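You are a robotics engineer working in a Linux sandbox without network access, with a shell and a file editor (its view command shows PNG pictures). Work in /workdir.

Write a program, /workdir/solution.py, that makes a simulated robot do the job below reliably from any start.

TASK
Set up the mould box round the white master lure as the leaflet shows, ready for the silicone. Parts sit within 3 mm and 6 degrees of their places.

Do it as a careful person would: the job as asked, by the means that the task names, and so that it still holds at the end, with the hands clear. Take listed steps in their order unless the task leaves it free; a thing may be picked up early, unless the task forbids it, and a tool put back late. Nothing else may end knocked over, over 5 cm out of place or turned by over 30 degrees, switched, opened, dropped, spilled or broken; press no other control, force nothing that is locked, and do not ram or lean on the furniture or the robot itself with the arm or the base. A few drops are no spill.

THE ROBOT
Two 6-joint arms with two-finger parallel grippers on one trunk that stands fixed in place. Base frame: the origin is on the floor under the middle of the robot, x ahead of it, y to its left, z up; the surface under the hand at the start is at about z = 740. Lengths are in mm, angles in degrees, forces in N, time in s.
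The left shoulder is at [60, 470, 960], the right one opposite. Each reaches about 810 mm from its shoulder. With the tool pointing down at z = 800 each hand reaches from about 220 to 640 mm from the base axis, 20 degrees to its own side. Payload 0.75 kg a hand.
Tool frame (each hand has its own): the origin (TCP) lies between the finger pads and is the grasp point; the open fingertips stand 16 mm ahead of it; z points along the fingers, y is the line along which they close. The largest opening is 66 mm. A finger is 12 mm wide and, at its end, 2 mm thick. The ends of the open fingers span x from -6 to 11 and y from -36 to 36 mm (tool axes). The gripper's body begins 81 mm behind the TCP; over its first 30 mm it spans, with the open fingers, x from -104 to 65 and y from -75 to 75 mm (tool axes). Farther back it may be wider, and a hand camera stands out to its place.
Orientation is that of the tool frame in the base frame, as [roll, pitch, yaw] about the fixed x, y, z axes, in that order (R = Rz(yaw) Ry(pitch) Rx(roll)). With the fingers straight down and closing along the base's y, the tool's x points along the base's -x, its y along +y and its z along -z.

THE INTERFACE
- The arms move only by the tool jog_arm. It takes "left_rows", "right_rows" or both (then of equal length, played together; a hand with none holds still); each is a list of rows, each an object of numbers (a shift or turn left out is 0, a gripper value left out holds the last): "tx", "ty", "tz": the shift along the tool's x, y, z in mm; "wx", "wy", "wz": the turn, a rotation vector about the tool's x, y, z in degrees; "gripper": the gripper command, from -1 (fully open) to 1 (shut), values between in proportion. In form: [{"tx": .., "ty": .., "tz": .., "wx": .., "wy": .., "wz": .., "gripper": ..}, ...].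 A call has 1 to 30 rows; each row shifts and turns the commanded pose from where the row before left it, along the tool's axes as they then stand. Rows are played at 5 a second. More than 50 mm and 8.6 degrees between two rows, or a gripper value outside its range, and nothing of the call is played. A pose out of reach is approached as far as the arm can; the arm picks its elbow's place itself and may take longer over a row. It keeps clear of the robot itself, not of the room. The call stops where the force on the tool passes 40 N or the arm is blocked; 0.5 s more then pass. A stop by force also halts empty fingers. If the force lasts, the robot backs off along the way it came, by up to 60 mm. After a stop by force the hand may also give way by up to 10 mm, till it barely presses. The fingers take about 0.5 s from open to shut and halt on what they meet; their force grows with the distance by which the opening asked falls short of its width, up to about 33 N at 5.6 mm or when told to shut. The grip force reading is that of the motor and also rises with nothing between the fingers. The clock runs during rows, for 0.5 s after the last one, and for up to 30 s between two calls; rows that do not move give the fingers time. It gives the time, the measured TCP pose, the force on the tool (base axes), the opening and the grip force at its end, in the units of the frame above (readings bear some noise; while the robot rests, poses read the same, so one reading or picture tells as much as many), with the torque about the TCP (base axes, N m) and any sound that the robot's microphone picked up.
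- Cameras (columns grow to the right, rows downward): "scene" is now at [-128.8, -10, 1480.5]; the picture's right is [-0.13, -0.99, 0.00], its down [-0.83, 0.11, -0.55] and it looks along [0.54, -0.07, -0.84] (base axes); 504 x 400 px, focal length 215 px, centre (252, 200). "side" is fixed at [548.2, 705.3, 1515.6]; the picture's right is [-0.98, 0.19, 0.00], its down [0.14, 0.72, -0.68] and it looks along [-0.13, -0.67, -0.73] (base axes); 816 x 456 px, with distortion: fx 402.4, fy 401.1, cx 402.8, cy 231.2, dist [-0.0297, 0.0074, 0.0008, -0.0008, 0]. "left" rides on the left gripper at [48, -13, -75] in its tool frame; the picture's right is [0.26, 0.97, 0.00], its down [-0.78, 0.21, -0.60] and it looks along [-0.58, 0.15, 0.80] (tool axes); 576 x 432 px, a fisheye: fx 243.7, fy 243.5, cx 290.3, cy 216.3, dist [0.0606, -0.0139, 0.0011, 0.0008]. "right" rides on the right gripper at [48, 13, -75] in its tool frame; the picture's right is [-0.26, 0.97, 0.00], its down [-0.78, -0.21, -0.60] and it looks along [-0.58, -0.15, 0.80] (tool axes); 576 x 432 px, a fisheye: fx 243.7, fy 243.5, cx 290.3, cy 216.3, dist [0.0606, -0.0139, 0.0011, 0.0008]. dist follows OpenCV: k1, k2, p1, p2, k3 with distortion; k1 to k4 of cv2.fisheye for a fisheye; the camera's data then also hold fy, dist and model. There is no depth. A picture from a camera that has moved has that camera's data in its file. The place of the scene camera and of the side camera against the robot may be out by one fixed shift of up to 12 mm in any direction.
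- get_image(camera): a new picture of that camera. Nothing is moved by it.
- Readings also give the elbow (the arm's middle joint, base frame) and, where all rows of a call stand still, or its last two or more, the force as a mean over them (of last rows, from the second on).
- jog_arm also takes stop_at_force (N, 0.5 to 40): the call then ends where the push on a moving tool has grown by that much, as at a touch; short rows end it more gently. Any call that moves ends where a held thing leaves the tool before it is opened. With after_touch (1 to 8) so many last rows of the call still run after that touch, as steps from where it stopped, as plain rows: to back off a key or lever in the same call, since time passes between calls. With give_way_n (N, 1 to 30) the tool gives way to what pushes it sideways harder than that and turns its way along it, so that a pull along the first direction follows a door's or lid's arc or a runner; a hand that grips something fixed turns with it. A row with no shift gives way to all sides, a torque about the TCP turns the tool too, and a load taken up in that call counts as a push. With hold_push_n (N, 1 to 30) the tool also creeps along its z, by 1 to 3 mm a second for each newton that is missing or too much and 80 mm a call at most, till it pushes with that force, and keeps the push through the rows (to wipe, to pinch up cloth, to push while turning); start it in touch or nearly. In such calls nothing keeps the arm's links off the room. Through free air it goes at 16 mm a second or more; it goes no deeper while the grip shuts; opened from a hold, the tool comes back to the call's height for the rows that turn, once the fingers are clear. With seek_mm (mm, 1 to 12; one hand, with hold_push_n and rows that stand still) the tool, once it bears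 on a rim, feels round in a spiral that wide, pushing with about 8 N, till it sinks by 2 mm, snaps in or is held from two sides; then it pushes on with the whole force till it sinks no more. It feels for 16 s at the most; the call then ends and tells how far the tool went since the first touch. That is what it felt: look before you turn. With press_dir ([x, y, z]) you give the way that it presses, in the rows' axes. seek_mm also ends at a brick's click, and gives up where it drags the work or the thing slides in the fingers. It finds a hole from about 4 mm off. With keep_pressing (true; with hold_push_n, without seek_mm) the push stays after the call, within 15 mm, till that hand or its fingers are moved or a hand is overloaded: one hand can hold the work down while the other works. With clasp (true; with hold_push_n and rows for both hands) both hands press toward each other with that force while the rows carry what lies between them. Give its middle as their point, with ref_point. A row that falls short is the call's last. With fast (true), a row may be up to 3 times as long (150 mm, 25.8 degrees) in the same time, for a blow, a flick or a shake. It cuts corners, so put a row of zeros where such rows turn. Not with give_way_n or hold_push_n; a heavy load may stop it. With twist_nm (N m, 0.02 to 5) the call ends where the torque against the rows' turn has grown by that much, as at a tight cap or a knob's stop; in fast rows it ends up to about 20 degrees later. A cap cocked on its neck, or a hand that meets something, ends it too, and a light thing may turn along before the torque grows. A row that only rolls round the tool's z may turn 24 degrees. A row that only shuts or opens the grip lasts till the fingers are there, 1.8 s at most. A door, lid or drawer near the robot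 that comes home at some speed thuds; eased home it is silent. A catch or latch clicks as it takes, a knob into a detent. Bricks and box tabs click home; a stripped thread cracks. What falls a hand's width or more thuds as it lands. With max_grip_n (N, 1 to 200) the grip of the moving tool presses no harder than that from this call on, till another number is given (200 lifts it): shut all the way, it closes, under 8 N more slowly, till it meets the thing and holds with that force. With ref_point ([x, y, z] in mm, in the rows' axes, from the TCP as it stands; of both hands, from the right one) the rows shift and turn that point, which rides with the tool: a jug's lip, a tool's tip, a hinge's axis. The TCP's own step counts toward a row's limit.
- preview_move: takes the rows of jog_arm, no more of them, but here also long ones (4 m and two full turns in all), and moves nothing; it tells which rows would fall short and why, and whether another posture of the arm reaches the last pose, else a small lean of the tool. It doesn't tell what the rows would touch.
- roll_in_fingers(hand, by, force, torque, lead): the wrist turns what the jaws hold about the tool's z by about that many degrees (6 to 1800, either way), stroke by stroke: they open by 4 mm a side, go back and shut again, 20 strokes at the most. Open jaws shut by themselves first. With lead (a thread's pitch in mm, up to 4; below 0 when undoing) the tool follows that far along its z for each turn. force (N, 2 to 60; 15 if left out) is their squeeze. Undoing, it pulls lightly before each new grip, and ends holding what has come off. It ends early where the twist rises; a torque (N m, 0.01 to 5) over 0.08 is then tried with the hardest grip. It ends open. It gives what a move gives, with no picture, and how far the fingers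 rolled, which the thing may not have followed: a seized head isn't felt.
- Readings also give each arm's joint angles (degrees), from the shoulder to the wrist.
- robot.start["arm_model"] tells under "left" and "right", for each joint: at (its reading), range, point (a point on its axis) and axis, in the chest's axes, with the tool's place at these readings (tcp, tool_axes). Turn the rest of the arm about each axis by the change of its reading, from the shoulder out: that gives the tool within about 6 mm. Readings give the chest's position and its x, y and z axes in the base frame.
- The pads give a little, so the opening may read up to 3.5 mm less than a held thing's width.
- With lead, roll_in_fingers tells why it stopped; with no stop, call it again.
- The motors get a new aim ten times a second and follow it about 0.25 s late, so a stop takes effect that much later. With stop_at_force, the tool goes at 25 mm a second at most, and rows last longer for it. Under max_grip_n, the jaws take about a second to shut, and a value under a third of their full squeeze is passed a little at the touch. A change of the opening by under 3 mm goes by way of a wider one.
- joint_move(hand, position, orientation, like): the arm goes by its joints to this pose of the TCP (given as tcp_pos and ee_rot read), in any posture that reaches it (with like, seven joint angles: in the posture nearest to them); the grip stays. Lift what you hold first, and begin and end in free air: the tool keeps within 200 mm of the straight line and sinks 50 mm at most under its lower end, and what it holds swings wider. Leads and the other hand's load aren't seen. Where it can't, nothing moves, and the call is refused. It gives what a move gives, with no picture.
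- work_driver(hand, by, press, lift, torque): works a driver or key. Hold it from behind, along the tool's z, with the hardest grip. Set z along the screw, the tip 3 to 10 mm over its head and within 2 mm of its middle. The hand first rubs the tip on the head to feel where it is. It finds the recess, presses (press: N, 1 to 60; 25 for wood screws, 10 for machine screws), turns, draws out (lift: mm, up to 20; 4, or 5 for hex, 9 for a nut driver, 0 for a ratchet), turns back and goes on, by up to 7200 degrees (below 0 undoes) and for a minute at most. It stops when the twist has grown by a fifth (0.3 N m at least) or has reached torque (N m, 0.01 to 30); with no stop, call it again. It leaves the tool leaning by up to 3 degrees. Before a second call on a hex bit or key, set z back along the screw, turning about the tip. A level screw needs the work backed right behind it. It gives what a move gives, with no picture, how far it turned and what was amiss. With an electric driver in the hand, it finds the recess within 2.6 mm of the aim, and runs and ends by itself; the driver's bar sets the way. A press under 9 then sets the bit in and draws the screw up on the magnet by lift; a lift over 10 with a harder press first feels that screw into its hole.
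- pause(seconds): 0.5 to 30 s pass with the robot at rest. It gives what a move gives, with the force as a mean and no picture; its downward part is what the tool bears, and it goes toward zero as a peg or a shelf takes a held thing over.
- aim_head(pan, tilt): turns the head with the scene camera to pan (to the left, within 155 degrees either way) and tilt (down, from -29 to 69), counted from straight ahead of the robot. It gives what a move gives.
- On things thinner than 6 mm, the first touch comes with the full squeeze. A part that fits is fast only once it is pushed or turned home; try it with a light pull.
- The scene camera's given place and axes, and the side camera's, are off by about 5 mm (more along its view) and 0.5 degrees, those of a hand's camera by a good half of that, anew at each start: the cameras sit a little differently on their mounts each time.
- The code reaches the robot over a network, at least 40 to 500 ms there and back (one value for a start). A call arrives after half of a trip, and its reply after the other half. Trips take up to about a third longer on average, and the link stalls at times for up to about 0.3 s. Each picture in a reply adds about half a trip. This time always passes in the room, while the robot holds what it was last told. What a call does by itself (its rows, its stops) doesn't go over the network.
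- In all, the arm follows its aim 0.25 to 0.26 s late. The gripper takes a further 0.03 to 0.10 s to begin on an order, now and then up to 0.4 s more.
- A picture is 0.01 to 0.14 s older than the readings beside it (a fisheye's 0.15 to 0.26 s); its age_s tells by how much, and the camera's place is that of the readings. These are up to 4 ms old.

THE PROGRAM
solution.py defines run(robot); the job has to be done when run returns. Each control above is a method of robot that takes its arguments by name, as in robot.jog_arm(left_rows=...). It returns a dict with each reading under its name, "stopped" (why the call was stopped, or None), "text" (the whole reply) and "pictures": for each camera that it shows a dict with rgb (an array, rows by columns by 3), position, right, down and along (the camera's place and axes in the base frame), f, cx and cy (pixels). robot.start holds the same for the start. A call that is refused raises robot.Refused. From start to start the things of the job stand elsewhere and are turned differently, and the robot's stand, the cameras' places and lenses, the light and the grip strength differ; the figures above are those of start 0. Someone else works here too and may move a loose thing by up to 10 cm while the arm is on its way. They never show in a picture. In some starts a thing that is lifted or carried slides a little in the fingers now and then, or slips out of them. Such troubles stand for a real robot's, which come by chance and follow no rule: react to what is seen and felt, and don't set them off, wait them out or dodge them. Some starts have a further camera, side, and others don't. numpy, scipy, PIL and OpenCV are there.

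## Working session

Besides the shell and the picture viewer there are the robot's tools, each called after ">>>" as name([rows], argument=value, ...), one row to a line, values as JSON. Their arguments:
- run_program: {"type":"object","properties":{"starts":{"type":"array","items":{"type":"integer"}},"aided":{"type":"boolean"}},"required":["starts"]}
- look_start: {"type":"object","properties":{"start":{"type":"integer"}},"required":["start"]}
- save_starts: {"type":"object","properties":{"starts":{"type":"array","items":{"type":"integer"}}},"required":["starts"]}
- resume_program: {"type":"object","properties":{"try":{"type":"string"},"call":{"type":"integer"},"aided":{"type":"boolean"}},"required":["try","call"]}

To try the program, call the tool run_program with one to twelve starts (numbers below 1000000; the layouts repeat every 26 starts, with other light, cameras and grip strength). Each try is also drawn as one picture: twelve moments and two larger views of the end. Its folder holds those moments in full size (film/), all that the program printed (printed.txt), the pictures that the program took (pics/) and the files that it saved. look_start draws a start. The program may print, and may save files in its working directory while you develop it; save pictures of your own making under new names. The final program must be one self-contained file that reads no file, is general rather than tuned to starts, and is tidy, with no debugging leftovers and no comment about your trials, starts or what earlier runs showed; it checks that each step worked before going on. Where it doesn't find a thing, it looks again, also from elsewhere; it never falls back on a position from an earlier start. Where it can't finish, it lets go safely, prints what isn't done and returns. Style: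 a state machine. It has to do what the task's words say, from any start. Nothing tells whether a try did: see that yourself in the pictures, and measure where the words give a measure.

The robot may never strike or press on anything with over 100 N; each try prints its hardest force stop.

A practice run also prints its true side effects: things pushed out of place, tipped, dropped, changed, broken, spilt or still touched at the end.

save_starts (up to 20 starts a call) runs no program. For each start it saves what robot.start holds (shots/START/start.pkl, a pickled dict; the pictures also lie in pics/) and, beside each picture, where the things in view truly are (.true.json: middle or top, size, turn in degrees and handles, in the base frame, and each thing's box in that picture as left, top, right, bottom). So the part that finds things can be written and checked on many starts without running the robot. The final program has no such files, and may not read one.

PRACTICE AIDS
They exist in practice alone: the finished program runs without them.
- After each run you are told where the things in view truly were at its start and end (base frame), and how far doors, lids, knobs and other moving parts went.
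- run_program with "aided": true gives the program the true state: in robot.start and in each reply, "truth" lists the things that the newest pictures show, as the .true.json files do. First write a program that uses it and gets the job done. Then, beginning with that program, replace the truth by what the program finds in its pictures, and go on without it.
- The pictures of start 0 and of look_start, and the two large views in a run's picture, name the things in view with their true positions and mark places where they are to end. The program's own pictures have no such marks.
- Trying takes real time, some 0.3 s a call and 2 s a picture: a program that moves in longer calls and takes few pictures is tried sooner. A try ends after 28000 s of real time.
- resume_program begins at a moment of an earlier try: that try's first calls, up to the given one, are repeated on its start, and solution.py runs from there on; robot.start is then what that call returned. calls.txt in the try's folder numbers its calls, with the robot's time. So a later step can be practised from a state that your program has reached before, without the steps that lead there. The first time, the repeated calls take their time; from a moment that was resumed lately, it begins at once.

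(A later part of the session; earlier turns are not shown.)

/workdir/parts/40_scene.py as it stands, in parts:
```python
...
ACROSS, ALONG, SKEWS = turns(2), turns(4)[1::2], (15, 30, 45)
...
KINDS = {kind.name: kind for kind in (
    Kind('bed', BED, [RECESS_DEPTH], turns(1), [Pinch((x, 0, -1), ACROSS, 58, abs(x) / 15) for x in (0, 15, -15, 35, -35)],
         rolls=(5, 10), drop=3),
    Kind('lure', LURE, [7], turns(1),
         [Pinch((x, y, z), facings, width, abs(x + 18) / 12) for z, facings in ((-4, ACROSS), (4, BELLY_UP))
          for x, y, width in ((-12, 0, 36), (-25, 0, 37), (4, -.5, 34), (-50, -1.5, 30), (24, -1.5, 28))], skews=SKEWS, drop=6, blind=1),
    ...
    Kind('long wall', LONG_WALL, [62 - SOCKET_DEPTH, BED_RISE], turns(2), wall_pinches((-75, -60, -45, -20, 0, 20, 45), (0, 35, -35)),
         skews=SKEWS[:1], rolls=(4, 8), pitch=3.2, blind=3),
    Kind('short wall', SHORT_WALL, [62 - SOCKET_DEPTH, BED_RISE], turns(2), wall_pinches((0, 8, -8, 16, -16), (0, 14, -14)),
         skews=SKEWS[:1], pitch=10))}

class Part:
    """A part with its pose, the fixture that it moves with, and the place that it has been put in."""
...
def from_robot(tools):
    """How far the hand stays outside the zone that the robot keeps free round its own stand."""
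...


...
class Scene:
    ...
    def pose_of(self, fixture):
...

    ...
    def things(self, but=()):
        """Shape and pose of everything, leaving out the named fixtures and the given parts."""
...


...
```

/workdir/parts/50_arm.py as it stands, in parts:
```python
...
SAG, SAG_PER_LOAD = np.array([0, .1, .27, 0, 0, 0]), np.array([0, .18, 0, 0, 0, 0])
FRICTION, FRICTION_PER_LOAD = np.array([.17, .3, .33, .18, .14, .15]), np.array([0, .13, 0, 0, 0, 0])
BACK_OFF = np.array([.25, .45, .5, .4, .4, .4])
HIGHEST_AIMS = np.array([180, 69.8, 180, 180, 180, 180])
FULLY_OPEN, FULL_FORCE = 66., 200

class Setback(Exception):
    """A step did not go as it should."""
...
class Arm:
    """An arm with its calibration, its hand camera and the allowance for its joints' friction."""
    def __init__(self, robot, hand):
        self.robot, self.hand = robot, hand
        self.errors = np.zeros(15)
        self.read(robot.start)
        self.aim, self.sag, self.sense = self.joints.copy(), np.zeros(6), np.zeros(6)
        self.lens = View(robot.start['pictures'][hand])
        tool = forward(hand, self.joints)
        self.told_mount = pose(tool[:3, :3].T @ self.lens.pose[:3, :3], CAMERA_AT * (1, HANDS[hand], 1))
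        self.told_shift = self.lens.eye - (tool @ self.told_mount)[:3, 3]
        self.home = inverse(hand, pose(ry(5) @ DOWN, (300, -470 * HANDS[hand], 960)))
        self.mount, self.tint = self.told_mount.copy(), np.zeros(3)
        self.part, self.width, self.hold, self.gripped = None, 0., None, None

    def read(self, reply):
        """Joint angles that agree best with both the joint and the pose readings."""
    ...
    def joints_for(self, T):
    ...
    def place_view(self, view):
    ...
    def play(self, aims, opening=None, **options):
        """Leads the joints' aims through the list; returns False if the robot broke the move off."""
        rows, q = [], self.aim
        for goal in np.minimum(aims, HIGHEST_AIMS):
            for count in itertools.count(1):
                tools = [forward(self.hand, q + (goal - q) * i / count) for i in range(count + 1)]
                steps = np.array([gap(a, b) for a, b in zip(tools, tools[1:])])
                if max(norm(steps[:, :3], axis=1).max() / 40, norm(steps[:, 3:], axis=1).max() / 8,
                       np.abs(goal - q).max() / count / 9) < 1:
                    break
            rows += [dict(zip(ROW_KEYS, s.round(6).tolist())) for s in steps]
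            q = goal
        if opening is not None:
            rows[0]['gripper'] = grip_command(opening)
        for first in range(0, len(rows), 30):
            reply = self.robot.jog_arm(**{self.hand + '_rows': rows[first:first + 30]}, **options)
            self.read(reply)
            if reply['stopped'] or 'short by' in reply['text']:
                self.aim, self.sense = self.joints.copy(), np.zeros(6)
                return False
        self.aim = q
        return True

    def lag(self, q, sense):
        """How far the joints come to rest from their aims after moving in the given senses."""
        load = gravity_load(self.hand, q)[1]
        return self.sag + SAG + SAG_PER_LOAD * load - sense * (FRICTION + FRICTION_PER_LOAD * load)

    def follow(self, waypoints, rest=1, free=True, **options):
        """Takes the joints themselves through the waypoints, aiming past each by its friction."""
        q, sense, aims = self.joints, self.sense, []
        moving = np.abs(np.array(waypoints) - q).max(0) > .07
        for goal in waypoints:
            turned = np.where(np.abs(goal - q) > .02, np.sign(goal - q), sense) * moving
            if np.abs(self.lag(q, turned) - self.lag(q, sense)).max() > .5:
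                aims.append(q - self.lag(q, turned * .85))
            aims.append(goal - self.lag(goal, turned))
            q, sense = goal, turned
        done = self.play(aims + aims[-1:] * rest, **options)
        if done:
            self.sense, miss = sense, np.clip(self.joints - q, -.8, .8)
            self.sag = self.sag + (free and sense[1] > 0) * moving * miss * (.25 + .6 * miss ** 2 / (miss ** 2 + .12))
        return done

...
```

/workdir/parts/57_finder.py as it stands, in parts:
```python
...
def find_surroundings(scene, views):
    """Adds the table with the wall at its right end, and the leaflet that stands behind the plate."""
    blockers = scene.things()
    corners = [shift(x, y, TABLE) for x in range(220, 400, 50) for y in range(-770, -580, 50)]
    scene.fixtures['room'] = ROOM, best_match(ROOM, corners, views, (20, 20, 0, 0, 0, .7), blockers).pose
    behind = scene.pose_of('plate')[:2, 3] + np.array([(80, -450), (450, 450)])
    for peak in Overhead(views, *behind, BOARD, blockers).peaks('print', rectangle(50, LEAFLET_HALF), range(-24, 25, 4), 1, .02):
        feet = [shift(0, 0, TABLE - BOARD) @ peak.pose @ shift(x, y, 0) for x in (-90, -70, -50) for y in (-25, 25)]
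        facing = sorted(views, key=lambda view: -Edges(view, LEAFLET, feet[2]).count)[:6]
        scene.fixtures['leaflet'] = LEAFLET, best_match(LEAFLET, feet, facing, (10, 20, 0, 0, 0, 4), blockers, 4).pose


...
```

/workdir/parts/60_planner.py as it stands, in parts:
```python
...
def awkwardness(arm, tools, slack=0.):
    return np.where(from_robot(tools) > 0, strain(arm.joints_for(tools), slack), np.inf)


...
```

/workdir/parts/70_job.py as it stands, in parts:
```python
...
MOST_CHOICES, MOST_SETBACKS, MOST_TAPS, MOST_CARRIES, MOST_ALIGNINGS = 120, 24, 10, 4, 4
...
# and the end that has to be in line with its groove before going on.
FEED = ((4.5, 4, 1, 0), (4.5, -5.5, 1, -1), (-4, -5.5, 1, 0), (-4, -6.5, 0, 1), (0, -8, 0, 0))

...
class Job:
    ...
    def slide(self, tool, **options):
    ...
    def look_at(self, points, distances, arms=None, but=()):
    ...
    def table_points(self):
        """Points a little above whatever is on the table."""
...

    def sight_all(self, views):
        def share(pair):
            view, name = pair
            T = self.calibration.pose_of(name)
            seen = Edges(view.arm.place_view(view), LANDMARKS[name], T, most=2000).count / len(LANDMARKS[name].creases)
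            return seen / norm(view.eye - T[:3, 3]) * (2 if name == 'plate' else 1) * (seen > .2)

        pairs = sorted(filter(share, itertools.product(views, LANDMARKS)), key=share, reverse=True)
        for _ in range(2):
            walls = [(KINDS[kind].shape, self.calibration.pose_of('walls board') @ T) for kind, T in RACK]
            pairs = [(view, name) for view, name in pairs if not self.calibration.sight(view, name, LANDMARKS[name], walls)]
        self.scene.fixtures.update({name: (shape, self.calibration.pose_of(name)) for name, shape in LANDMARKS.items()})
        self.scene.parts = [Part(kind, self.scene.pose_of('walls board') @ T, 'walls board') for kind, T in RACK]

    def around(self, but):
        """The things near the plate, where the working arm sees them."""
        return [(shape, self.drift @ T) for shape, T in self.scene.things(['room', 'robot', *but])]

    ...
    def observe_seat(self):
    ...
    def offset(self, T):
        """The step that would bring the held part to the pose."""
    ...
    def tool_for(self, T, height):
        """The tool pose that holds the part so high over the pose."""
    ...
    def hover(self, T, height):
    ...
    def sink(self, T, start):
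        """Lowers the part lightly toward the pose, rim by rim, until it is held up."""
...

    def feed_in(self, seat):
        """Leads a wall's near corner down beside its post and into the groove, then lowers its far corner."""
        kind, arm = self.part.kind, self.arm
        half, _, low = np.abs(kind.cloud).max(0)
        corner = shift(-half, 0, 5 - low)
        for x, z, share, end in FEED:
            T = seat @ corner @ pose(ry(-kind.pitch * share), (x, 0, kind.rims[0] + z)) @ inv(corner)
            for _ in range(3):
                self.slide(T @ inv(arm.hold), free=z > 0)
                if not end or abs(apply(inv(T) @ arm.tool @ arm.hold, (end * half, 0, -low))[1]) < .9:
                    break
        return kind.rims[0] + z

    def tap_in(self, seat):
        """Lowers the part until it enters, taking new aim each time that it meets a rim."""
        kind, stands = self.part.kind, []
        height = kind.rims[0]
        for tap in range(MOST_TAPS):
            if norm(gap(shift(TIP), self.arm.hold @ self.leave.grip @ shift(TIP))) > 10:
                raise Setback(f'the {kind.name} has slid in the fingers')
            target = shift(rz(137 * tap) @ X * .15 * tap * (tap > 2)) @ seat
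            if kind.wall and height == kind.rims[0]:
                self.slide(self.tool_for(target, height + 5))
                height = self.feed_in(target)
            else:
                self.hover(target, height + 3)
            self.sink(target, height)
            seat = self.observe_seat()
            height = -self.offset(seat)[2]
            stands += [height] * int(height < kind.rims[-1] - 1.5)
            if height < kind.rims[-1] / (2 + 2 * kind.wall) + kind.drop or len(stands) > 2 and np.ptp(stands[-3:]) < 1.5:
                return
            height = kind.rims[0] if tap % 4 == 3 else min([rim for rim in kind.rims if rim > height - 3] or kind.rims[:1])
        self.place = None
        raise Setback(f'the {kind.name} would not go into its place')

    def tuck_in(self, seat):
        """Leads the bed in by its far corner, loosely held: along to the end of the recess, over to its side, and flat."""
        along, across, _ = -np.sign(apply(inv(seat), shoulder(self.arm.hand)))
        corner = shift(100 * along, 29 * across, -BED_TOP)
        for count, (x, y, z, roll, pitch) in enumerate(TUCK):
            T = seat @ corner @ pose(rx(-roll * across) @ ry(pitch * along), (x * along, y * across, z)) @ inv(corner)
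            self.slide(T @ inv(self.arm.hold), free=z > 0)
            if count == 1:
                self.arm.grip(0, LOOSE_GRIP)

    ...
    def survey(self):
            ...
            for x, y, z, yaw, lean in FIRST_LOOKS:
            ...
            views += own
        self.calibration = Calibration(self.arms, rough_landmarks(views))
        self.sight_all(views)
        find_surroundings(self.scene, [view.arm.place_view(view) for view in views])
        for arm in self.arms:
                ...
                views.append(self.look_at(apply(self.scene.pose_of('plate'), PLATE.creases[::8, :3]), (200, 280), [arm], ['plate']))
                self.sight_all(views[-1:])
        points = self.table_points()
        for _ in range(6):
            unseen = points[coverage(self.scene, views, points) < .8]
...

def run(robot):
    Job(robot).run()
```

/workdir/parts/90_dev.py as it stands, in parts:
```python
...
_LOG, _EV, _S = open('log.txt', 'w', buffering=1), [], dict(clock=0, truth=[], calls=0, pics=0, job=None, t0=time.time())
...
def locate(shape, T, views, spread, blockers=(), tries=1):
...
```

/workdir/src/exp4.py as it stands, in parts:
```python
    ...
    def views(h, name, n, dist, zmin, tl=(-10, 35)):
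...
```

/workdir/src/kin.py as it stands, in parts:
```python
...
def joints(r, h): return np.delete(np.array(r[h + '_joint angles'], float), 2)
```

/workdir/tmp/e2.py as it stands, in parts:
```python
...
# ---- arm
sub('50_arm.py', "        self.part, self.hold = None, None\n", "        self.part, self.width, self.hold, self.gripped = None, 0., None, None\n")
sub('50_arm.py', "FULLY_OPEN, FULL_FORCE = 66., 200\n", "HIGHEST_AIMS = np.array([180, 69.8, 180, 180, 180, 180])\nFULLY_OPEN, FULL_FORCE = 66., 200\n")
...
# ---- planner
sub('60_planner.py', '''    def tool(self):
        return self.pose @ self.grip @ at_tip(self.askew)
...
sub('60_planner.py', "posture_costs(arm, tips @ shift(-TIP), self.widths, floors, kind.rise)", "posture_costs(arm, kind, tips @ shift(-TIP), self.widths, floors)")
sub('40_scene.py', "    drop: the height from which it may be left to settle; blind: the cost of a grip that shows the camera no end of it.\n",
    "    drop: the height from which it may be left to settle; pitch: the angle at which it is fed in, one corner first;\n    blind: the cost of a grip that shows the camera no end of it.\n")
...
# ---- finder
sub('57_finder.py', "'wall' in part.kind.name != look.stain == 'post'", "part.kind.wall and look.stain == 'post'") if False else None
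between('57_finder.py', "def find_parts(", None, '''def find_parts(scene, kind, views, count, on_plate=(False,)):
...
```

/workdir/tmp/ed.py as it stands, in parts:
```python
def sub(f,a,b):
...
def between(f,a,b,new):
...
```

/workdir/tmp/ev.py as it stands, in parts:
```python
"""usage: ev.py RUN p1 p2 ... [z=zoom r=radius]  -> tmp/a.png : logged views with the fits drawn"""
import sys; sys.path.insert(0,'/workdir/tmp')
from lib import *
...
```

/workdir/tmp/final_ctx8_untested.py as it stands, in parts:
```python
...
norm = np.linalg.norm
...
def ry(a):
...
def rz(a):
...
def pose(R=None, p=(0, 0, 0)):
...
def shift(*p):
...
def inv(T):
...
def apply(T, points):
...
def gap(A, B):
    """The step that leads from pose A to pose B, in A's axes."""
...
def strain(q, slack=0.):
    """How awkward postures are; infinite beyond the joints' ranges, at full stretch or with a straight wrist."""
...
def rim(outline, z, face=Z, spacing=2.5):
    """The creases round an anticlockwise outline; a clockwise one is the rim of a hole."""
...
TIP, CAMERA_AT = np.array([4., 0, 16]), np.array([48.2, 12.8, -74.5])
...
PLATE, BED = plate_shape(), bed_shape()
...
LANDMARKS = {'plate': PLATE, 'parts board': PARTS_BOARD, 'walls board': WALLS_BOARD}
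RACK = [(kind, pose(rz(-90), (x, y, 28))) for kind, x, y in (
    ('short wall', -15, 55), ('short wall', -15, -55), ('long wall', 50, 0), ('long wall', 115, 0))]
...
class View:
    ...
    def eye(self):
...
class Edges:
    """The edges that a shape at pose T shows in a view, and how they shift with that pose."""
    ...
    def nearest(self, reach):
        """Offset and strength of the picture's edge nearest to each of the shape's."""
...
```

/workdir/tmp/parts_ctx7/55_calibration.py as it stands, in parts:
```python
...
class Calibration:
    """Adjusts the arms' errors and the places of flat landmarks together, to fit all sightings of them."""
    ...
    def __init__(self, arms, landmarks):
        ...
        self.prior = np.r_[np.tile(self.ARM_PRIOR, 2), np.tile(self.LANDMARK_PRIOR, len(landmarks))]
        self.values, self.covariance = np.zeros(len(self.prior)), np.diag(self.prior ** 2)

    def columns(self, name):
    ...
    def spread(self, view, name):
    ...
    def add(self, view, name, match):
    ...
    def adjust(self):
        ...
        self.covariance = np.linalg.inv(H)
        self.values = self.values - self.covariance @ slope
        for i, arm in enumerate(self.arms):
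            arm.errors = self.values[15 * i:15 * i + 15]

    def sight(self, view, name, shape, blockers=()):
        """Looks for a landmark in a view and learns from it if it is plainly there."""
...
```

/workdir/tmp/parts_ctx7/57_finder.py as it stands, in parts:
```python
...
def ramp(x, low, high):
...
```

```bash
cd /workdir && grep -v "tuck\|hover\|sink\|  obs\|judge\|GRASP p.*hold\|APPROACH GRASP" runs/017_start11/log.txt | cut -c1-170 | sed -n '9,$p' | head -62; grep -B14 -A3 "post has slid" runs/017_start11/log.txt | cut -c1-200
```

```text
 138.2 c54 SEARCH CHOOSE p22
 138.2 c54 CHOOSE bed [666.7 286.2 752.9] -> [0.0 0.0] l tilt-24 SKEW[-9.1  0.0 -4.2] o66[ 0  0 -1] SPOT [305.6 -89.8 748.0]  cpu 40
 179.4 c69 CARRY SET_DOWN l tilt-27 o66[ 0 -1 -3] [305.6 -89.8 748.0] 
 179.4 c70     look p26 hold [ 1.0 -0.1 -1.7  4.6  0.1  2.1] 0.93/314 0.94/314 o58.2
 187.5 c75 SET_DOWN CHECK p26
 187.5 c76 CHECK bed CHOOSE p27 0.97/371 TRUE [-0.0  0.1  0.8] t0
 187.5 c76 CHOOSE bed [305.5 -91.7 747.5] -> [0.0 0.0] r tilt-10 o66[ 0  0 -1]   cpu 42
 230.8 c100 CHECK bed CHOOSE p33 0.96/370 TRUE [-0.2  0.9  0.0] t0
 230.8 c100 CHOOSE lure [470.0 302.9 757.9] -> [-9.5  2.0] l tilt-4 o53[-25   0  -4] SPOT [365.9 -22.2 748.1]  cpu 46
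 259.0 c113 CARRY SET_DOWN l tilt1 o47[-25   0  -5] [365.9 -22.2 748.1] 
 259.0 c114     look p37 hold [-0.4  0.4 -1.1 -0.1  0.3  0.8] 0.83/137 0.85/138 o34.2
 267.4 c119 SET_DOWN CHECK p37
 267.4 c120 CHECK lure CHOOSE p38 0.92/158 TRUE [-0.1  0.4  0.1] t2
 267.4 c120 CHOOSE lure [366.5 -21.9 749.1] -> [-9.5  2.0] r tilt4 o53[-25   0  -4]   cpu 48
 319.2 c148 CHECK lure CHOOSE p46 1.00/82 TRUE [ 0.6  1.1 -0.1] t2
 319.2 c148 CHOOSE wedge [357.6  99.0 749.5] -> [83.9  0.0] l tilt-20 o44[0 0 0]   cpu 52
 361.6 c174 CHECK wedge CHOOSE p53 0.75/110 TRUE [0.0 0.3 0.5] t0
 361.6 c174 CHOOSE peg [560.9 399.8 744.5] -> [66.2 19.0] l tilt50 o24[2 0 2]   cpu 61
 375.7 c177 APPROACH CHOOSE p54 0.96/40 [560.6 398.8 744.8] [558.0, 404.0, 744.0]
 375.7 c177 CHOOSE peg [560.6 398.8 744.8] -> [ 66.2 -19.0] l tilt15 o24[2 0 2] SPOT [367.4 -82.2 744.4]  cpu 69
 410.7 c190 CARRY SET_DOWN l tilt24 o18[0 0 2] [367.4 -82.2 744.4] 
 410.7 c191     look p58 hold [-1.0  0.0 -1.7 -0.2  8.3 -0.3] 0.76/21 0.80/22 o7.5
 419.2 c196 SET_DOWN CHECK p58
 419.2 c197 CHECK peg CHOOSE p59 0.81/49 TRUE [-0.9 -1.2 -0.0] t90
 419.2 c197 CHOOSE peg [368.4 -84.4 744.3] -> [66.2 19.0] r tilt-34 o14[-2  0  2]   cpu 79
 439.9 c201 APPROACH CHOOSE p60 1.00/9 [367.6 -84.4 744.3] [368.0, -82.0, 744.0]
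 439.9 c201 CHOOSE peg [367.6 -84.4 744.3] -> [ 66.2 -19.0] r tilt50 o24[2 0 2]   cpu 86
 454.7 c204 APPROACH CHOOSE p61 0.82/47 [368.3 -84.2 744.3] [368.0, -82.0, 744.0]
 454.7 c204 CHOOSE peg [368.3 -84.2 744.3] -> [66.2 19.0] r tilt-33 o14[-2  0  2]   cpu 93
 468.6 c207 APPROACH CHOOSE p62 0.71/12 [369.8 -84.5 743.9] [368.0, -82.0, 744.0]
 468.6 c207 CHOOSE peg [369.8 -84.5 743.9] -> [66.2 19.0] r tilt40 o18[2 0 2]   cpu 100
 514.4 c230 CHECK peg CHOOSE p69 0.96/37 TRUE [-0.4  0.2  0.0] t0
 514.4 c230 CHOOSE peg [584.6 151.2 759.3] -> [ 66.2 -19.0] l tilt24 o24[0 0 2]   cpu 104
 569.3 c262 CHECK peg CHOOSE p77 0.84/33 TRUE [-1.3  0.7  0.0] t0
 569.3 c262 CHOOSE peg [307.8  96.2 750.4] -> [-79.0  19.0] r tilt10 o24[0 0 2]   cpu 107
 613.9 c287 CHECK peg CHOOSE p84 0.47/37 TRUE [1.0 0.8 0.0] t0
 613.9 c287 CHOOSE peg [377.4  39.6 750.4] -> [-79.0 -19.0] r tilt5 o24[0 0 2]   cpu 110
 646.7 c310 CHECK peg CHOOSE p91 0.77/37 TRUE [-0.9 -0.7  0.0] t0
 646.7 c310 CHOOSE post [ 653.2 -448.9  749.1] -> [-103.0   32.0] r tilt-20 o36[ 0  0 19]   cpu 113
 724.8 c359 CHECK post CHOOSE p105 0.76/126 TRUE [ 0.4  0.6 -0.2] t180
 724.8 c359 CHOOSE post [ 352.8 -174.0  771.2] -> [103.0  32.0] r tilt-30 o36[ 0  0 13]   cpu 121
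 775.0 c390 SEAT SETBACK the post has slid in the fingers p113
 779.9 c392 RECOVER CARRY p113
 806.0 c411 CHECK post CHOOSE p118 0.77/163 TRUE [-1.6  0.5 -0.2] t0
 824.6 c417 INSPECT CHOOSE p120
 824.6 c417 CHOOSE post [ 358.9 -127.1  771.3] -> [103.0 -32.0] l tilt30 o36[ 0  0 13]   cpu 130
 871.3 c443 CHECK post CHOOSE p127 0.73/131 TRUE [-1.4  0.4 -0.2] t0
 871.3 c443 CHOOSE post [ 545.0 -459.2  780.0] -> [-103.0  -32.0] r tilt0 o36[ 0  0 13]   cpu 133
 914.1 c470 CHECK post CHOOSE p135 0.70/160 TRUE [ 0.6  0.5 -0.2] t0
 914.1 c470 CHOOSE long wall [ 566.8 -396.7  777.0] -> [  0.0 -32.0] r tilt10 o21[-60   0  10]   cpu 137
 945.4 c488     feed [ 3.7 -1.5 67.0 -0.6 -3.3  0.2] F [18.3, 11.7, -0.2] o 4.0 32.8
 946.9 c489     feed [ 3.6 -0.0 52.2  0.0 -3.1  0.2] F [4.7, 2.7, 3.7] o 4.0 32.6
 948.2 c490     feed [-4.1 -1.8 56.9 -0.2 -3.4  0.1] F [17.1, 11.3, -0.6] o 4.0 33.2
 949.6 c491     feed [-3.7 -2.0 49.9 -0.6 -0.2 -0.1] F [-15.7, -10.3, 2.1] o 4.0 32.9
 951.0 c492     feed [-3.3 -0.9 49.8 -0.4 -0.2  0.3] F [-4.4, -2.5, 4.9] o 4.0 32.8
 952.3 c493     feed [ 0.4 -2.1 49.6 -0.4 -0.2  0.2] F [-16.1, -10.4, 1.6] o 4.0 33.4
 953.8 c495     look p141 hold [ 2.5  0.2 -1.3 -0.5 11.3  0.3] 0.52/74 0.39/97 SLID o4.0 [-1.4 -0.6 33.1 -0.4 10.4  0.2] TRUE [ 0.1  1.0 30.8] t12
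 956.5 c497     look p142 hold [ 2.8  0.2 -1.5 -0.4 11.9  0.2] 0.96/74 0.97/77 o4.0 [ 0.5 -2.0 32.6 -0.8  0.4  0.3] TRUE [ 2.1  3.0 30.8] t2
 956.5 c498 SEAT SETBACK the long wall has slid in the fingers p143
 960.8 c500 RECOVER CARRY p143
 968.3 c506     feed [ 3.0 -2.3 65.5 -0.5 -3.2 -0.2] F [15.7, 9.0, -1.7] o 4.0 33.1
 969.8 c507     feed [ 3.0 -0.8 50.5  0.3 -2.8  0.0] F [-1.9, -1.1, 2.4] o 4.0 33.3
 724.8 c359 CHOOSE post [ 352.8 -174.0  771.2] -> [103.0  32.0] r tilt-30 o36[ 0  0 13]   cpu 121
 733.6 c362 APPROACH GRASP p106 0.90/127 [ 352.8 -173.4  770.9] [353.0, -171.0, 771.0]
 745.1 c371 GRASP p108 hold [-0.0 -0.2 -0.3 -0.1 -0.5 -0.9] 0.64/121 0.73/112 o19.1 F 32.8
 750.0 c373   obs p109 [-2.1 -2.2 42.2 -0.2 -0.2 -0.4] 0.95/272 hold [-0.3 -0.1 -0.5 -0.4 -0.6 -0.6] 0.82/121 0.85/121 o19.1 TRUE [-3.6 -1.5 43.8] t0
 751.9 c375   obs p110 [ 0.0 -0.8 31.6 -0.3  0.1  0.1] 0.91/274 hold [-0.3 -0.1 -0.5 -0.4 -0.5 -0.6] 0.79/121 0.80/121 o19.1 TRUE [-0.6 -0.5 32.8] t0
 754.5 c376     hover [-0.6  0.1 27.3  0.1 -0.1 -0.3]
 757.3 c378     sink  [ 0.5  1.3 10.6  0.3 -0.1  0.1] F [-1.3, -3.0, 3.9]
 757.3 c379   obs p111 [ 0.2  1.6  9.9  0.5 -0.1  0.0] 0.89/243 hold [-0.3 -0.1 -0.4 -0.3 -0.4 -0.5] 0.83/118 0.79/117 o19.1 TRUE [-0.6  1.5 11.8] t1
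 763.5 c382     hover [ 3.3  1.8 21.8  0.7 -0.7 -0.2]
 764.8 c383     sink  [ 2.7  4.6 20.6  1.4 -0.7  0.0] F [6.8, 4.2, 14.9]
 764.8 c384   obs p112 [ 2.7  6.6 20.7  0.1 -0.6 -0.2] 0.88/240 hold [ 1.7 -0.4  0.8 -0.5 -1.7 -0.3] 0.53/152 0.55/151 o19.2 TRUE [ 1.4  2.5 23.8] t8
 772.2 c387     hover [-2.2 -2.0 22.0 -0.7  0.3  0.2]
 775.0 c389     sink  [ 1.4  4.2 20.7  1.2 -0.2 -0.2] F [3.5, 4.4, 11.2]
 775.0 c390   obs p113 [  1.3  -1.7  21.2 -11.3   1.1  -0.1] 0.92/232 hold [ -0.4  -0.0  -0.9  -0.5 -14.2  -0.3] 0.47/152 0.73/144 SLID o19.1 TRUE [ 0.4 -1.5 23.8] t11
 775.0 c390 SEAT SETBACK the post has slid in the fingers p113
 779.9 c392 RECOVER CARRY p113
 782.8 c394   obs p114 [-1.7 -1.5 41.9 -0.6  0.5 -0.1] 0.88/202 hold [ -0.4  -0.0  -0.9  -0.4 -14.5  -0.0] 0.73/149 0.74/149 o19.1 TRUE [-2.6 -1.5 44.8] t1
 784.5 c396   obs p115 [-1.1 -0.9 32.3 -0.4 -0.1  0.2] 0.90/196 hold [ -0.4   0.0  -1.0  -0.6 -14.6  -0.2] 0.78/148 0.78/148 o19.1 TRUE [-1.6 -0.5 34.8] t0
```

```bash
cd /workdir && sed -n '/CHOOSE long wall/,$p' runs/017_start6/log.txt | cut -c1-175 | grep -v "APPROACH GRASP\|judge" | head -75; grep "CHECK\|SETBACK" runs/017_start16/log.txt | cut -c1-110 | tr '\n' ';' | cut -c1-2200
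```

```text
 815.6 c451 CHOOSE long wall [ 503.9 -414.7  777.0] -> [ 0.0 32.0] r tilt0 o21[-60   0  10]   cpu 96
 834.6 c463 GRASP p128 hold [ 0.1 -0.1 -0.4  0.3  0.2  0.4] 0.76/80 0.81/77 o4.3 F 20.9
 839.0 c465   obs p129 [-3.4 -0.7 59.5  0.7  0.6 -0.3] 0.81/326 hold [ 0.6  0.1 -0.5 -0.4 -0.3  0.4] 0.91/80 0.90/80 o4.3 TRUE [-3.6 -1.4 58.8] t0
 841.0 c467   obs p130 [ 0.0 -0.7 59.9 -0.3  0.1  0.0] 0.84/328 hold [ 0.5  0.1 -0.3 -0.5 -0.0  0.4] 0.96/80 0.97/80 o4.3 TRUE [ 0.4 -1.4 58.8] t1
 844.2 c469     feed [ 2.4 -1.4 63.0 -0.4 -3.1 -0.2] F [13.5, 12.0, -1.5] o 4.3 20.5
 845.7 c470     feed [ 3.3 -1.3 51.5 -0.1 -3.4 -0.2] F [2.1, 1.4, 2.9] o 4.3 21.1
 847.1 c471     feed [ 2.8 -0.5 51.7  0.0 -3.2  0.1] F [-4.3, -4.6, -3.1] o 4.3 20.9
 848.4 c472     feed [-3.6 -1.7 53.5 -0.3 -3.5  0.0] F [4.9, 5.4, -4.7] o 4.3 20.8
 849.7 c473     feed [-4.9  0.1 44.4 -0.2 -0.0  0.1] F [-11.6, -11.2, -1.4] o 4.3 21.1
 850.8 c474     feed [-1.3  0.5 42.2  0.1  0.3  0.2] F [-11.0, -9.8, -1.6] o 4.3 21.1
 852.1 c476     look p131 hold [ 0.5  0.1 -0.4 -0.6 -0.3  0.4] 0.89/70 0.90/71 o4.3 [ 0.4  0.1 38.6  0.2 -0.3 -0.2] TRUE [ 0.4 -0.4 37.8] t1
 853.8 c478     look p132 hold [ 0.4  0.1 -0.5 -0.6 -0.3  0.4] 0.92/65 0.92/66 o4.3 [-0.1  0.2 27.7  0.2  0.2  0.0] TRUE [ 0.4 -0.4 26.8] t1
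 855.4 c480     look p133 hold [ 0.4  0.1 -0.6 -0.6 -0.4  0.4] 0.92/64 0.97/63 o4.3 [ 1.0  0.2 19.8  0.1 -0.1  0.1] TRUE [ 0.4  0.6 18.8] t1
 857.0 c482     look p134 hold [ 0.1  0.1 -0.6 -0.6 -0.5  0.5] 0.98/57 0.98/57 o4.3 [ 0.5  0.7 11.3  0.0 -0.2  0.1] TRUE [-0.6 -0.4  9.8] t1
 859.0 c483     sink  [ 0.1  0.9  2.1  0.2 -0.1  0.0] F [0.6, 1.1, 4.1]
 859.0 c484   obs p135 [0.5 0.2 1.4 0.0 0.7 0.0] 0.71/319 hold [ 0.4  0.1 -0.6 -0.9 -0.6  0.4] 1.00/51 1.00/53 o4.3 TRUE [ 0.4 -0.4  0.8] t0
 863.2 c487 CHECK long wall CHOOSE p136 0.92/163 TRUE [ 0.4 -0.4  0.8] t0
 863.2 c487 CHOOSE long wall [ 568.2 -415.0  777.0] -> [  0.0 -32.0] r tilt0 o21[-60   0  10]   cpu 100
 881.4 c499 GRASP p139 hold [ 0.7  0.1 -0.7 -0.5  0.2  0.5] 0.75/80 0.89/54 o4.3 F 20.9
 885.6 c501   obs p140 [-1.3 -1.5 56.7 -0.5  0.2 -0.2] 0.78/451 hold [ 1.1  0.1 -1.2 -0.3  0.3  0.3] 0.99/80 0.99/80 o4.3 TRUE [-1.4 -1.6 56.8] t0
 888.0 c503   obs p141 [ 0.2 -1.5 61.7  0.1  0.2 -0.4] 0.79/437 hold [ 1.2  0.1 -1.2 -0.4  0.3  0.4] 0.98/81 0.97/80 o4.3 TRUE [-0.4 -1.6 60.8] t0
 891.7 c505     feed [ 1.8 -1.0 67.8 -0.2 -3.5 -0.2] F [18.8, 13.8, -0.7] o 4.3 21.0
 893.2 c506     feed [ 1.8  0.9 54.9 -0.3 -3.6  0.1] F [3.5, 2.3, 2.5] o 4.3 21.0
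 894.5 c507     feed [-4.1 -0.7 57.9 -0.4 -3.8 -0.0] F [9.9, 6.9, -4.1] o 4.3 20.8
 895.9 c508     feed [-2.7 -2.1 51.1 -0.7 -0.6  0.2] F [-15.1, -11.6, 1.9] o 4.3 20.5
 897.0 c509     feed [-2.8 -1.8 50.9 -0.6 -0.5  0.1] F [-15.8, -10.4, 2.7] o 4.3 20.6
 898.3 c510     feed [-2.7 -1.6 50.6 -0.6 -0.5  0.1] F [5.0, 3.8, 7.0] o 4.3 21.1
 899.6 c511     feed [ 0.5 -1.2 50.4 -0.3 -0.3  0.2] F [-15.9, -12.1, 2.3] o 4.3 21.1
 901.2 c513     look p142 hold [ 3.0  0.2 -3.3 -0.0 16.4  0.1] 0.52/73 0.42/92 SLID o4.3 [-6.2  0.1 27.8 -0.7 15.8  0.4] TRUE [-0.4 -4.6 25.8] t16
 903.9 c515     look p143 hold [ 2.8  0.3 -3.6 -0.6 27.3  0.3] 0.59/82 0.89/87 SLID o4.3 [-0.6 -2.1 34.3 -0.5  9.9 -0.2] TRUE [ 2.6  0.4 32.8] t11
 903.9 c515     sink  [ 2.2 -0.8 34.3 -9.8  1.4 -0.1] F [13.1, 9.8, 3.0]
 903.9 c516   obs p144 [  2.3  -1.2  34.2 -10.3   0.7  -0.2] 0.82/423 hold [ 2.9  0.3 -3.7 -0.6 27.6  0.3] 0.86/86 0.87/86 o4.3 TRUE [ 2.6 -0.6 32.8] t11
 903.9 c516 SEAT SETBACK the long wall has slid in the fingers p144
 908.2 c518 RECOVER CARRY p144
 910.5 c520   obs p145 [-2.8 -2.3 68.1  0.3 -0.9 -0.7] 0.77/500 hold [ 2.8  0.3 -3.4 -0.4 27.4  0.3] 0.92/90 0.92/91 o4.3 TRUE [-62.4  12.4   0.8] t0
 913.0 c522   obs p146 [-1.7 -1.0 56.5 -0.4 -0.3 -0.2] 0.82/500 hold [ 2.7  0.3 -3.3 -0.4 27.5  0.2] 0.96/90 0.96/91 o4.3 TRUE [-1.4 -0.6 54.8] t1
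 916.0 c524     feed [ 5.1 -1.8 65.6 -0.3 -3.4 -0.0] F [13.4, 8.3, -2.2] o 4.3 20.7
 917.6 c525     feed [ 4.8 -1.4 54.3 -0.1 -3.5  0.2] F [1.4, 0.8, 2.7] o 4.3 20.8
 918.9 c526     feed [ 4.2 -1.4 54.7 -0.3 -3.4  0.2] F [14.0, 6.7, -2.5] o 4.3 20.9
 920.2 c527     feed [ 3.7 -2.1 54.3 -0.2 -3.3 -0.2] F [6.9, 3.0, -0.9] o 4.3 20.9
 921.6 c528     feed [-4.5 -0.9 57.2 -0.2 -3.5  0.1] F [13.8, 7.6, -3.5] o 4.3 21.8
 922.9 c529     feed [-1.5 -0.0 51.3 -0.3 -0.6  0.0] F [-11.7, -7.8, 2.6] o 4.3 21.0
 924.0 c530     feed [ 1.2 -1.1 51.4 -0.5 -0.6  0.0] F [-12.5, -7.6, 2.9] o 4.3 20.9
 925.5 c532     look p147 hold [ 2.6  0.3 -3.3 -0.5 27.7  0.3] 0.99/79 0.97/80 o4.3 [ 2.2  0.2 40.2 -0.3 -0.2  0.1] TRUE [ 0.6  3.4 38.8] t1
 925.5 c532     sink  [ 0.7  2.3 40.2  0.2 -0.4  0.1] F [2.0, 2.8, 2.9]
 925.5 c533   obs p148 [ 0.5  1.7 40.3 -0.2 -0.1  0.2] 0.82/426 hold [ 2.7  0.3 -3.5 -0.4 27.8  0.3] 1.00/79 0.99/80 o4.3 TRUE [ 0.6  2.4 38.8] t1
 929.5 c535     feed [ 4.7 -1.5 64.8 -0.5 -3.5  0.2] F [13.7, 7.2, -2.7] o 4.3 20.6
 931.0 c536     feed [ 5.0 -1.8 54.1 -0.4 -3.6  0.2] F [2.9, 1.3, 3.8] o 4.3 21.2
 932.3 c537     feed [ 4.4 -1.2 53.0 -0.1 -3.4  0.0] F [9.2, 4.9, 0.0] o 4.3 20.8
 933.4 c538     feed [ 4.3 -1.0 52.8 -0.1 -3.4  0.1] F [8.6, 3.2, -1.4] o 4.3 20.9
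 934.8 c539     feed [-2.6 -1.1 54.8 -0.2 -3.6  0.3] F [13.3, 7.5, -3.5] o 4.3 21.0
 936.1 c540     feed [-2.5 -0.4 45.4 -0.1 -0.2  0.4] F [-13.2, -7.0, -0.4] o 4.3 20.5
 937.2 c541     feed [ 1.9 -1.7 44.6 -0.3 -0.2  0.3] F [-1.8, -3.1, 1.2] o 4.3 21.3
 938.6 c543     look p149 hold [ 2.6  0.3 -3.3 -0.4 27.7  0.2] 0.99/77 0.99/78 o4.3 [ 2.2 -1.2 38.4 -0.2 -0.4  0.3] TRUE [ 2.6  3.4 36.8] t0
 940.2 c545     look p150 hold [ 2.6  0.3 -3.5 -0.4 27.8  0.3] 1.00/70 0.99/71 o4.3 [ 2.4 -1.6 29.8 -0.3 -0.4  0.1] TRUE [ 2.6  3.4 27.8] t0
 941.9 c547     look p151 hold [ 2.4  0.3 -3.4 -0.4 28.1  0.2] 0.94/62 0.94/63 o4.3 [ 2.1 -1.4 20.4 -0.3 -0.0  0.1] TRUE [ 2.6  2.4 18.8] t0
 943.5 c549     look p152 hold [ 2.6  0.4 -3.5 -0.4 27.8  0.1] 0.96/54 0.96/55 o4.3 [ 1.3 -0.9 12.8 -0.3 -0.3  0.2] TRUE [ 1.6  2.4 10.8] t0
 945.3 c550     sink  [ 1.0  0.5  2.9  0.3 -0.2 -0.1] F [0.7, -1.4, 4.8]
 945.3 c551   obs p153 [ 0.7  0.5  2.5  0.2 -0.1  0.1] 0.76/315 hold [ 2.9  0.3 -3.6 -0.7 27.6 -0.0] 1.00/33 1.00/37 o4.3 TRUE [1.6 1.4 0.8] t0
 949.8 c554 CHECK long wall CHOOSE p154 0.99/109 TRUE [0.6 1.4 0.8] t0
 967.8 c560 INSPECT CHOOSE p156
 978.4 c563 CHECK long wall CHOOSE p158 0.99/149 TRUE [0.6 1.4 0.8] t0
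 978.4 c563 CHOOSE short wall [ 437.5 -468.9  777.0] -> [103.0   0.0] r tilt-40 o21[16  0 10]  PASS cpu 114
 997.0 c574 GRASP p161 hold [-0.3  0.0 -1.3 -0.6  0.4  0.3] 0.94/81 0.94/82 o4.0 F 20.6
1002.7 c575 CARRY HAND_OVER r tilt-51 o19[15  0  9] [409.9  -5.3 911.4] l tilt31 o19[ 0  0 10]
1002.7 c575 TIME UP
 142.9 c65 CHECK bed CHOOSE p23 0.95/371 TRUE [-0.2  0.2  0.0] t0; 231.1 c103 CHECK lure CHOOSE p35 1.00/94 TRUE [ 0.7 -0.3 -0.1] t2; 266.5 c121 SET_DOWN CHECK p39; 266.5 c122 CHECK wedge CHOOSE p40 0.66/112 TRUE [0.5 0.4 0.7] t0; 310.1 c147 CHECK wedge CHOOSE p47 0.54/92 TRUE [0.4 0.1 0.5] t0; 419.2 c172 GRASP SETBACK the peg was not gripped p56; 506.6 c212 CHECK peg CHOOSE p68 1.00/37 TRUE [0.3 0.3 0.0] t0; 546.9 c237 CHECK peg CHOOSE p75 0.75/37 TRUE [ 0.2 -0.7  0.0] t0; 602.3 c271 CHECK peg CHOOSE p84 0.85/37 TRUE [0.3 0.5 0.0] t0; 643.8 c297 CHECK peg CHOOSE p91 0.73/37 TRUE [0.2 0.1 0.0] t0; 706.1 c335 CHECK post CHOOSE p102 0.60/121 TRUE [-0.3  1.2 -0.2] t180; 748.9 c363 CHECK post CHOOSE p110 0.87/154 TRUE [ 0.3  0.8 -0.2] t0; 793.2 c389 CHECK post CHOOSE p117 0.78/161 TRUE [ 0.3  0.2 -0.2] t0; 837.5 c418 CHECK post CHOOSE p125 0.70/163 TRUE [ 0.7  0.8 -0.2] t0; 903.7 c469 CHECK long wall CHOOSE p140 0.97/148 TRUE [0.0 2.2 0.8] t0; 965.5 c516 CHECK long wall CHOOSE p153 0.95/157 TRUE [1.0 1.8 0.8] t0;
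```

```bash
cd /workdir && cat > tmp/e1.py <<'EOF'
import sys; sys.path.insert(0,'/workdir/tmp')
from ed import *
# --- arm
sub('50_arm.py', "HIGHEST_AIMS = np.array([180, 69.8, 180, 180, 180, 180])\n", "HIGHEST_AIMS, LEAST_ELBOW = np.array([180, 69.8, 180, 180, 180, 180]), 15\n")
sub('50_arm.py', "        self.aim, self.sag, self.sense = self.joints.copy(), np.zeros(6), np.zeros(6)\n",
 "        self.aim, self.sense, self.refused = self.joints.copy(), np.zeros(6), []\n        self.sag, self.friction = SAG.copy(), FRICTION.copy()\n")
sub('50_arm.py', "                self.aim, self.sense = self.joints.copy(), np.zeros(6)\n                return False\n",
 "                self.aim, self.sense = self.joints.copy(), np.zeros(6)\n                self.refused += [q] * (not reply['stopped'])\n                return False\n")
sub('50_arm.py', "        return self.sag + SAG + SAG_PER_LOAD * load - sense * (FRICTION + FRICTION_PER_LOAD * load)\n",
'''        return self.sag + SAG_PER_LOAD * load - sense * (self.friction + FRICTION_PER_LOAD * load)

    def learn(self, miss):
        """Moves down teach the sag of all joints, moves up the shoulder's friction."""
        miss = np.clip(miss, -.8, .8)
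        lesson = miss * (.25 + .6 * miss ** 2 / (miss ** 2 + .12))
        if self.sense[1] < 0:
            lesson = lesson * np.eye(6)[1] / 2
            self.friction = np.clip(self.friction + lesson, FRICTION - .7, FRICTION + .7)
        self.sag = np.clip(self.sag + lesson, SAG - 1.2, SAG + 1.2)
''')
sub('50_arm.py', "        q, sense, aims = self.joints, self.sense, []\n", '''        if waypoints[-1][1] > HIGHEST_AIMS[1] + .8 or waypoints[-1][2] < LEAST_ELBOW:
            raise Setback('the place is out of reach')
        q, sense, aims = self.joints, self.sense, []
''')
sub('50_arm.py', '''            self.sense, miss = sense, np.clip(self.joints - q, -.8, .8)
            self.sag = self.sag + (free and sense[1] > 0) * moving * miss * (.25 + .6 * miss ** 2 / (miss ** 2 + .12))
''', '''            self.sense = sense
            self.learn(free * moving * (aims[-1] < HIGHEST_AIMS) * (self.joints - q))
''')
# --- planner
sub('60_planner.py', "    return np.where(from_robot(tools) > 0, strain(arm.joints_for(tools), slack), np.inf)\n",
'''    q, room = arm.joints_for(tools), from_robot(tools)
    allowed = np.all([room > 3] + [np.abs(q - refused).max(-1) > 10 for refused in arm.refused], 0)
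    return np.where(allowed, strain(q, slack) + 3 * ramp(-room, -20, -3), np.inf)
''')
# --- calibration
sub('55_calibration.py', '''        self.values, self.covariance = np.zeros(len(self.prior)), np.diag(self.prior ** 2)
''', '''        self.values, self.covariance, self.support = np.zeros(len(self.prior)), np.diag(self.prior ** 2), 0.
        self.adopt()

    def adopt(self):
        for i, arm in enumerate(self.arms):
            arm.errors = self.values[15 * i:15 * i + 15]
''')
sub('55_calibration.py', '''        self.values = self.values - self.covariance @ slope
        for i, arm in enumerate(self.arms):
            arm.errors = self.values[15 * i:15 * i + 15]
''', '''        self.values = self.values - self.covariance @ slope
        self.adopt()
''')
between('55_calibration.py', '    def sight(self, view, name, shape, blockers=()):', None, '''    def sight(self, view, name):
        """Looks for a landmark in a view and learns from it if it is plainly there."""
        walls = [(KINDS[kind].shape, self.pose_of('walls board') @ T) for kind, T in RACK]
        match = locate(LANDMARKS[name], self.pose_of(name), [view.arm.place_view(view)], self.spread(view, name), walls, tries=2)
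        plain = match.count > 80 and match.score > .55
        if plain:
            self.add(view, name, match)
            self.support += match.count * (match.score - .5)
        return plain

    def take_in(self, views):
        """Learns from the views, beginning with those that show the most of a landmark from the nearest."""
        def share(pair):
            view, name = pair
            T = self.pose_of(name)
            seen = Edges(view.arm.place_view(view), LANDMARKS[name], T, most=2000).count / len(LANDMARKS[name].creases)
            return seen / norm(view.eye - T[:3, 3]) * (2 if name == 'plate' else 1) * (seen > .2)

        pairs = sorted(filter(share, itertools.product(views, LANDMARKS)), key=share, reverse=True)
        for _ in range(2):
            pairs = [pair for pair in pairs if not self.sight(*pair)]
        return self


''')
between('70_job.py', '    def sight_all(self, views):', '    def around(self, but):', '''    def calibrate(self, views, tries=0):
        """Takes the views into the calibration, or into the best borne out of so many fresh ones."""
        landmarks = self.calibration.landmarks
        fresh = [Calibration(self.arms, landmarks).take_in(views) for _ in range(tries)]
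        self.calibration = max(fresh, key=lambda calibration: calibration.support) if fresh else self.calibration.take_in(views)
        self.calibration.adopt()
        self.scene.fixtures.update({name: (shape, self.calibration.pose_of(name)) for name, shape in LANDMARKS.items()})
        self.scene.parts = [Part(kind, self.scene.pose_of('walls board') @ T, 'walls board') for kind, T in RACK]

''')
between('70_job.py', '''        self.sight_all(views)
        find_surroundings''', '        points = self.table_points()\n        for _ in range(6):', '''        self.calibrate(views)
        find_surroundings(self.scene, [view.arm.place_view(view) for view in views])
        plate = apply(self.scene.pose_of('plate'), PLATE.creases[::8, :3])
        views += [self.look_at(plate, (200, 280), [arm], ['plate']) for arm in self.arms for _ in range(2)]
        self.calibrate(views, 3)
        find_surroundings(self.scene, [view.arm.place_view(view) for view in views])
''')
sub('70_job.py', "            self.sight_all(views[-1:])\n", "            self.calibrate(views[-1:])\n")
sub('57_finder.py', "    blockers = scene.things()\n    corners", "    blockers = scene.things(['room', 'leaflet'])\n    corners")
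# --- feeding walls
sub('70_job.py', "FEED = ((4.5, 4, 1, 0), (4.5, -5.5, 1, -1), (-4, -5.5, 1, 0), (-4, -6.5, 0, 1), (0, -8, 0, 0))",
 "FEED = ((4.5, 4, 1, 0), (4.5, -7, 1, -1), (-4, -8, 1, 0), (-4, -7, 0, 1), (0, -9, 0, 0))")
sub('40_scene.py', "pitch=3.2, blind=3", "pitch=3.8, blind=3")
sub('40_scene.py', "skews=SKEWS[:1], pitch=10))}", "skews=SKEWS[:1], pitch=12))}")
between('70_job.py', '    def feed_in(self, seat):', '    def tuck_in(self, seat):', '''    def feed_in(self, seat):
        """Leads a wall's near corner down beside its post and into the groove, then its far corner; tells whether both went in."""
        kind, arm = self.part.kind, self.arm
        half, _, low = np.abs(kind.cloud).max(0)
        corner = shift(-half, 0, 5 - low)
        if -self.offset(seat)[2] < kind.rims[0] + 3:
            self.slide(self.tool_for(seat, kind.rims[0] + 8))
        for x, z, share, end in FEED:
            T = seat @ corner @ pose(ry(-kind.pitch * share), (x, 0, kind.rims[0] + z)) @ inv(corner)
            for _ in range(3):
                self.slide(T @ inv(arm.hold), free=end < 0 or z > 0)
                _, aside, above = apply(inv(T) @ arm.tool @ arm.hold, (end * half, 0, 0))
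                if not end or abs(aside) < .9 and above < 2.5:
                    break
            if end and above > 4.5:
                return False
        return True

    def tap_in(self, seat):
        """Lowers the part until it enters, taking new aim each time that it meets a rim."""
        kind, stands = self.part.kind, []
        height = kind.rims[0]
        for tap in range(MOST_TAPS):
            if norm(gap(shift(TIP), self.arm.hold @ self.leave.grip @ shift(TIP))) > 10:
                raise Setback(f'the {kind.name} has slid in the fingers')
            target = shift(rz(137 * tap) @ X * .15 * tap * (tap > 2)) @ seat
            if not kind.wall or height < kind.rims[0]:
                self.hover(target, height + 3)
                self.sink(target, height)
            elif self.feed_in(target):
                self.sink(target, height - 10)
            seat = self.observe_seat()
            height = -self.offset(seat)[2]
            stands += [height] * int(height < kind.rims[-1] - 1.5)
            if height < kind.rims[-1] / (2 + 2 * kind.wall) + kind.drop or len(stands) > 2 and np.ptp(stands[-3:]) < 1.5:
                return
            height = kind.rims[0] if tap % 4 == 3 else min([rim for rim in kind.rims if rim > height - 3] or kind.rims[:1])
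        self.place = None
        raise Setback(f'the {kind.name} would not go into its place')

''')
s=open('/workdir/parts/90_dev.py').read()
s=s.replace("def run(robot):", """_follow = Arm.follow
def _follow2(s, waypoints, rest=1, free=True, **k):
    q0, sag, fr, s0 = s.joints, s.sag, s.friction, s.sense; r = _follow(s, waypoints, rest, free, **k)
    _EV.append(('follow', _S['calls'], s.hand, q0, waypoints[-1], s.aim, s.joints, s0, s.sense, sag, fr, free, r, sys._getframe(1).f_code.co_name)); return r
Arm.follow = _follow2
def run(robot):""")
open('/workdir/parts/90_dev.py','w').write(s)
EOF
python3 tmp/e1.py && ./build.sh "limit=1300" && cd tmp && (for r in 017_start22 017_start3 015_start22 015_start18 017_start11 017_start6 017_start9 017_start16; do echo $r; done | xargs -P2 -n1 python3 sv.py)
```

```text
2328 solution.py
017_start3 69s 17 views 26 res 0.5 1.1 plate [ 7. -2.] -0.8 | peg (e11 t3/0 y-98)
017_start22 71s 19 views 29 res 0.6 1.3 plate [2. 1.] 0.7 | wedge (e4 t101/24 y-4)
015_start18 66s 17 views 27 res 0.4 1.4 plate [ 0. -1.] 0.3
015_start22 68s 18 views 27 res 0.5 1.2 plate [3. 1.] 0.8 | wedge (e4 t101/24 y-10)
017_start6 65s 18 views 28 res 0.5 1.2 plate [ 2. -1.] -0.5
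017_start11 67s 18 views 28 res 0.5 1.0 plate [ 1. -3.] -0.3 | post MISS[546.0, -456.0, 780.0]/0
017_start16 72s 17 views 26 res 0.5 1.0 plate [-1. -0.] -0.4
017_start9 76s 17 views 40 res 0.5 1.1 plate [-4.  3.] 0.5
```

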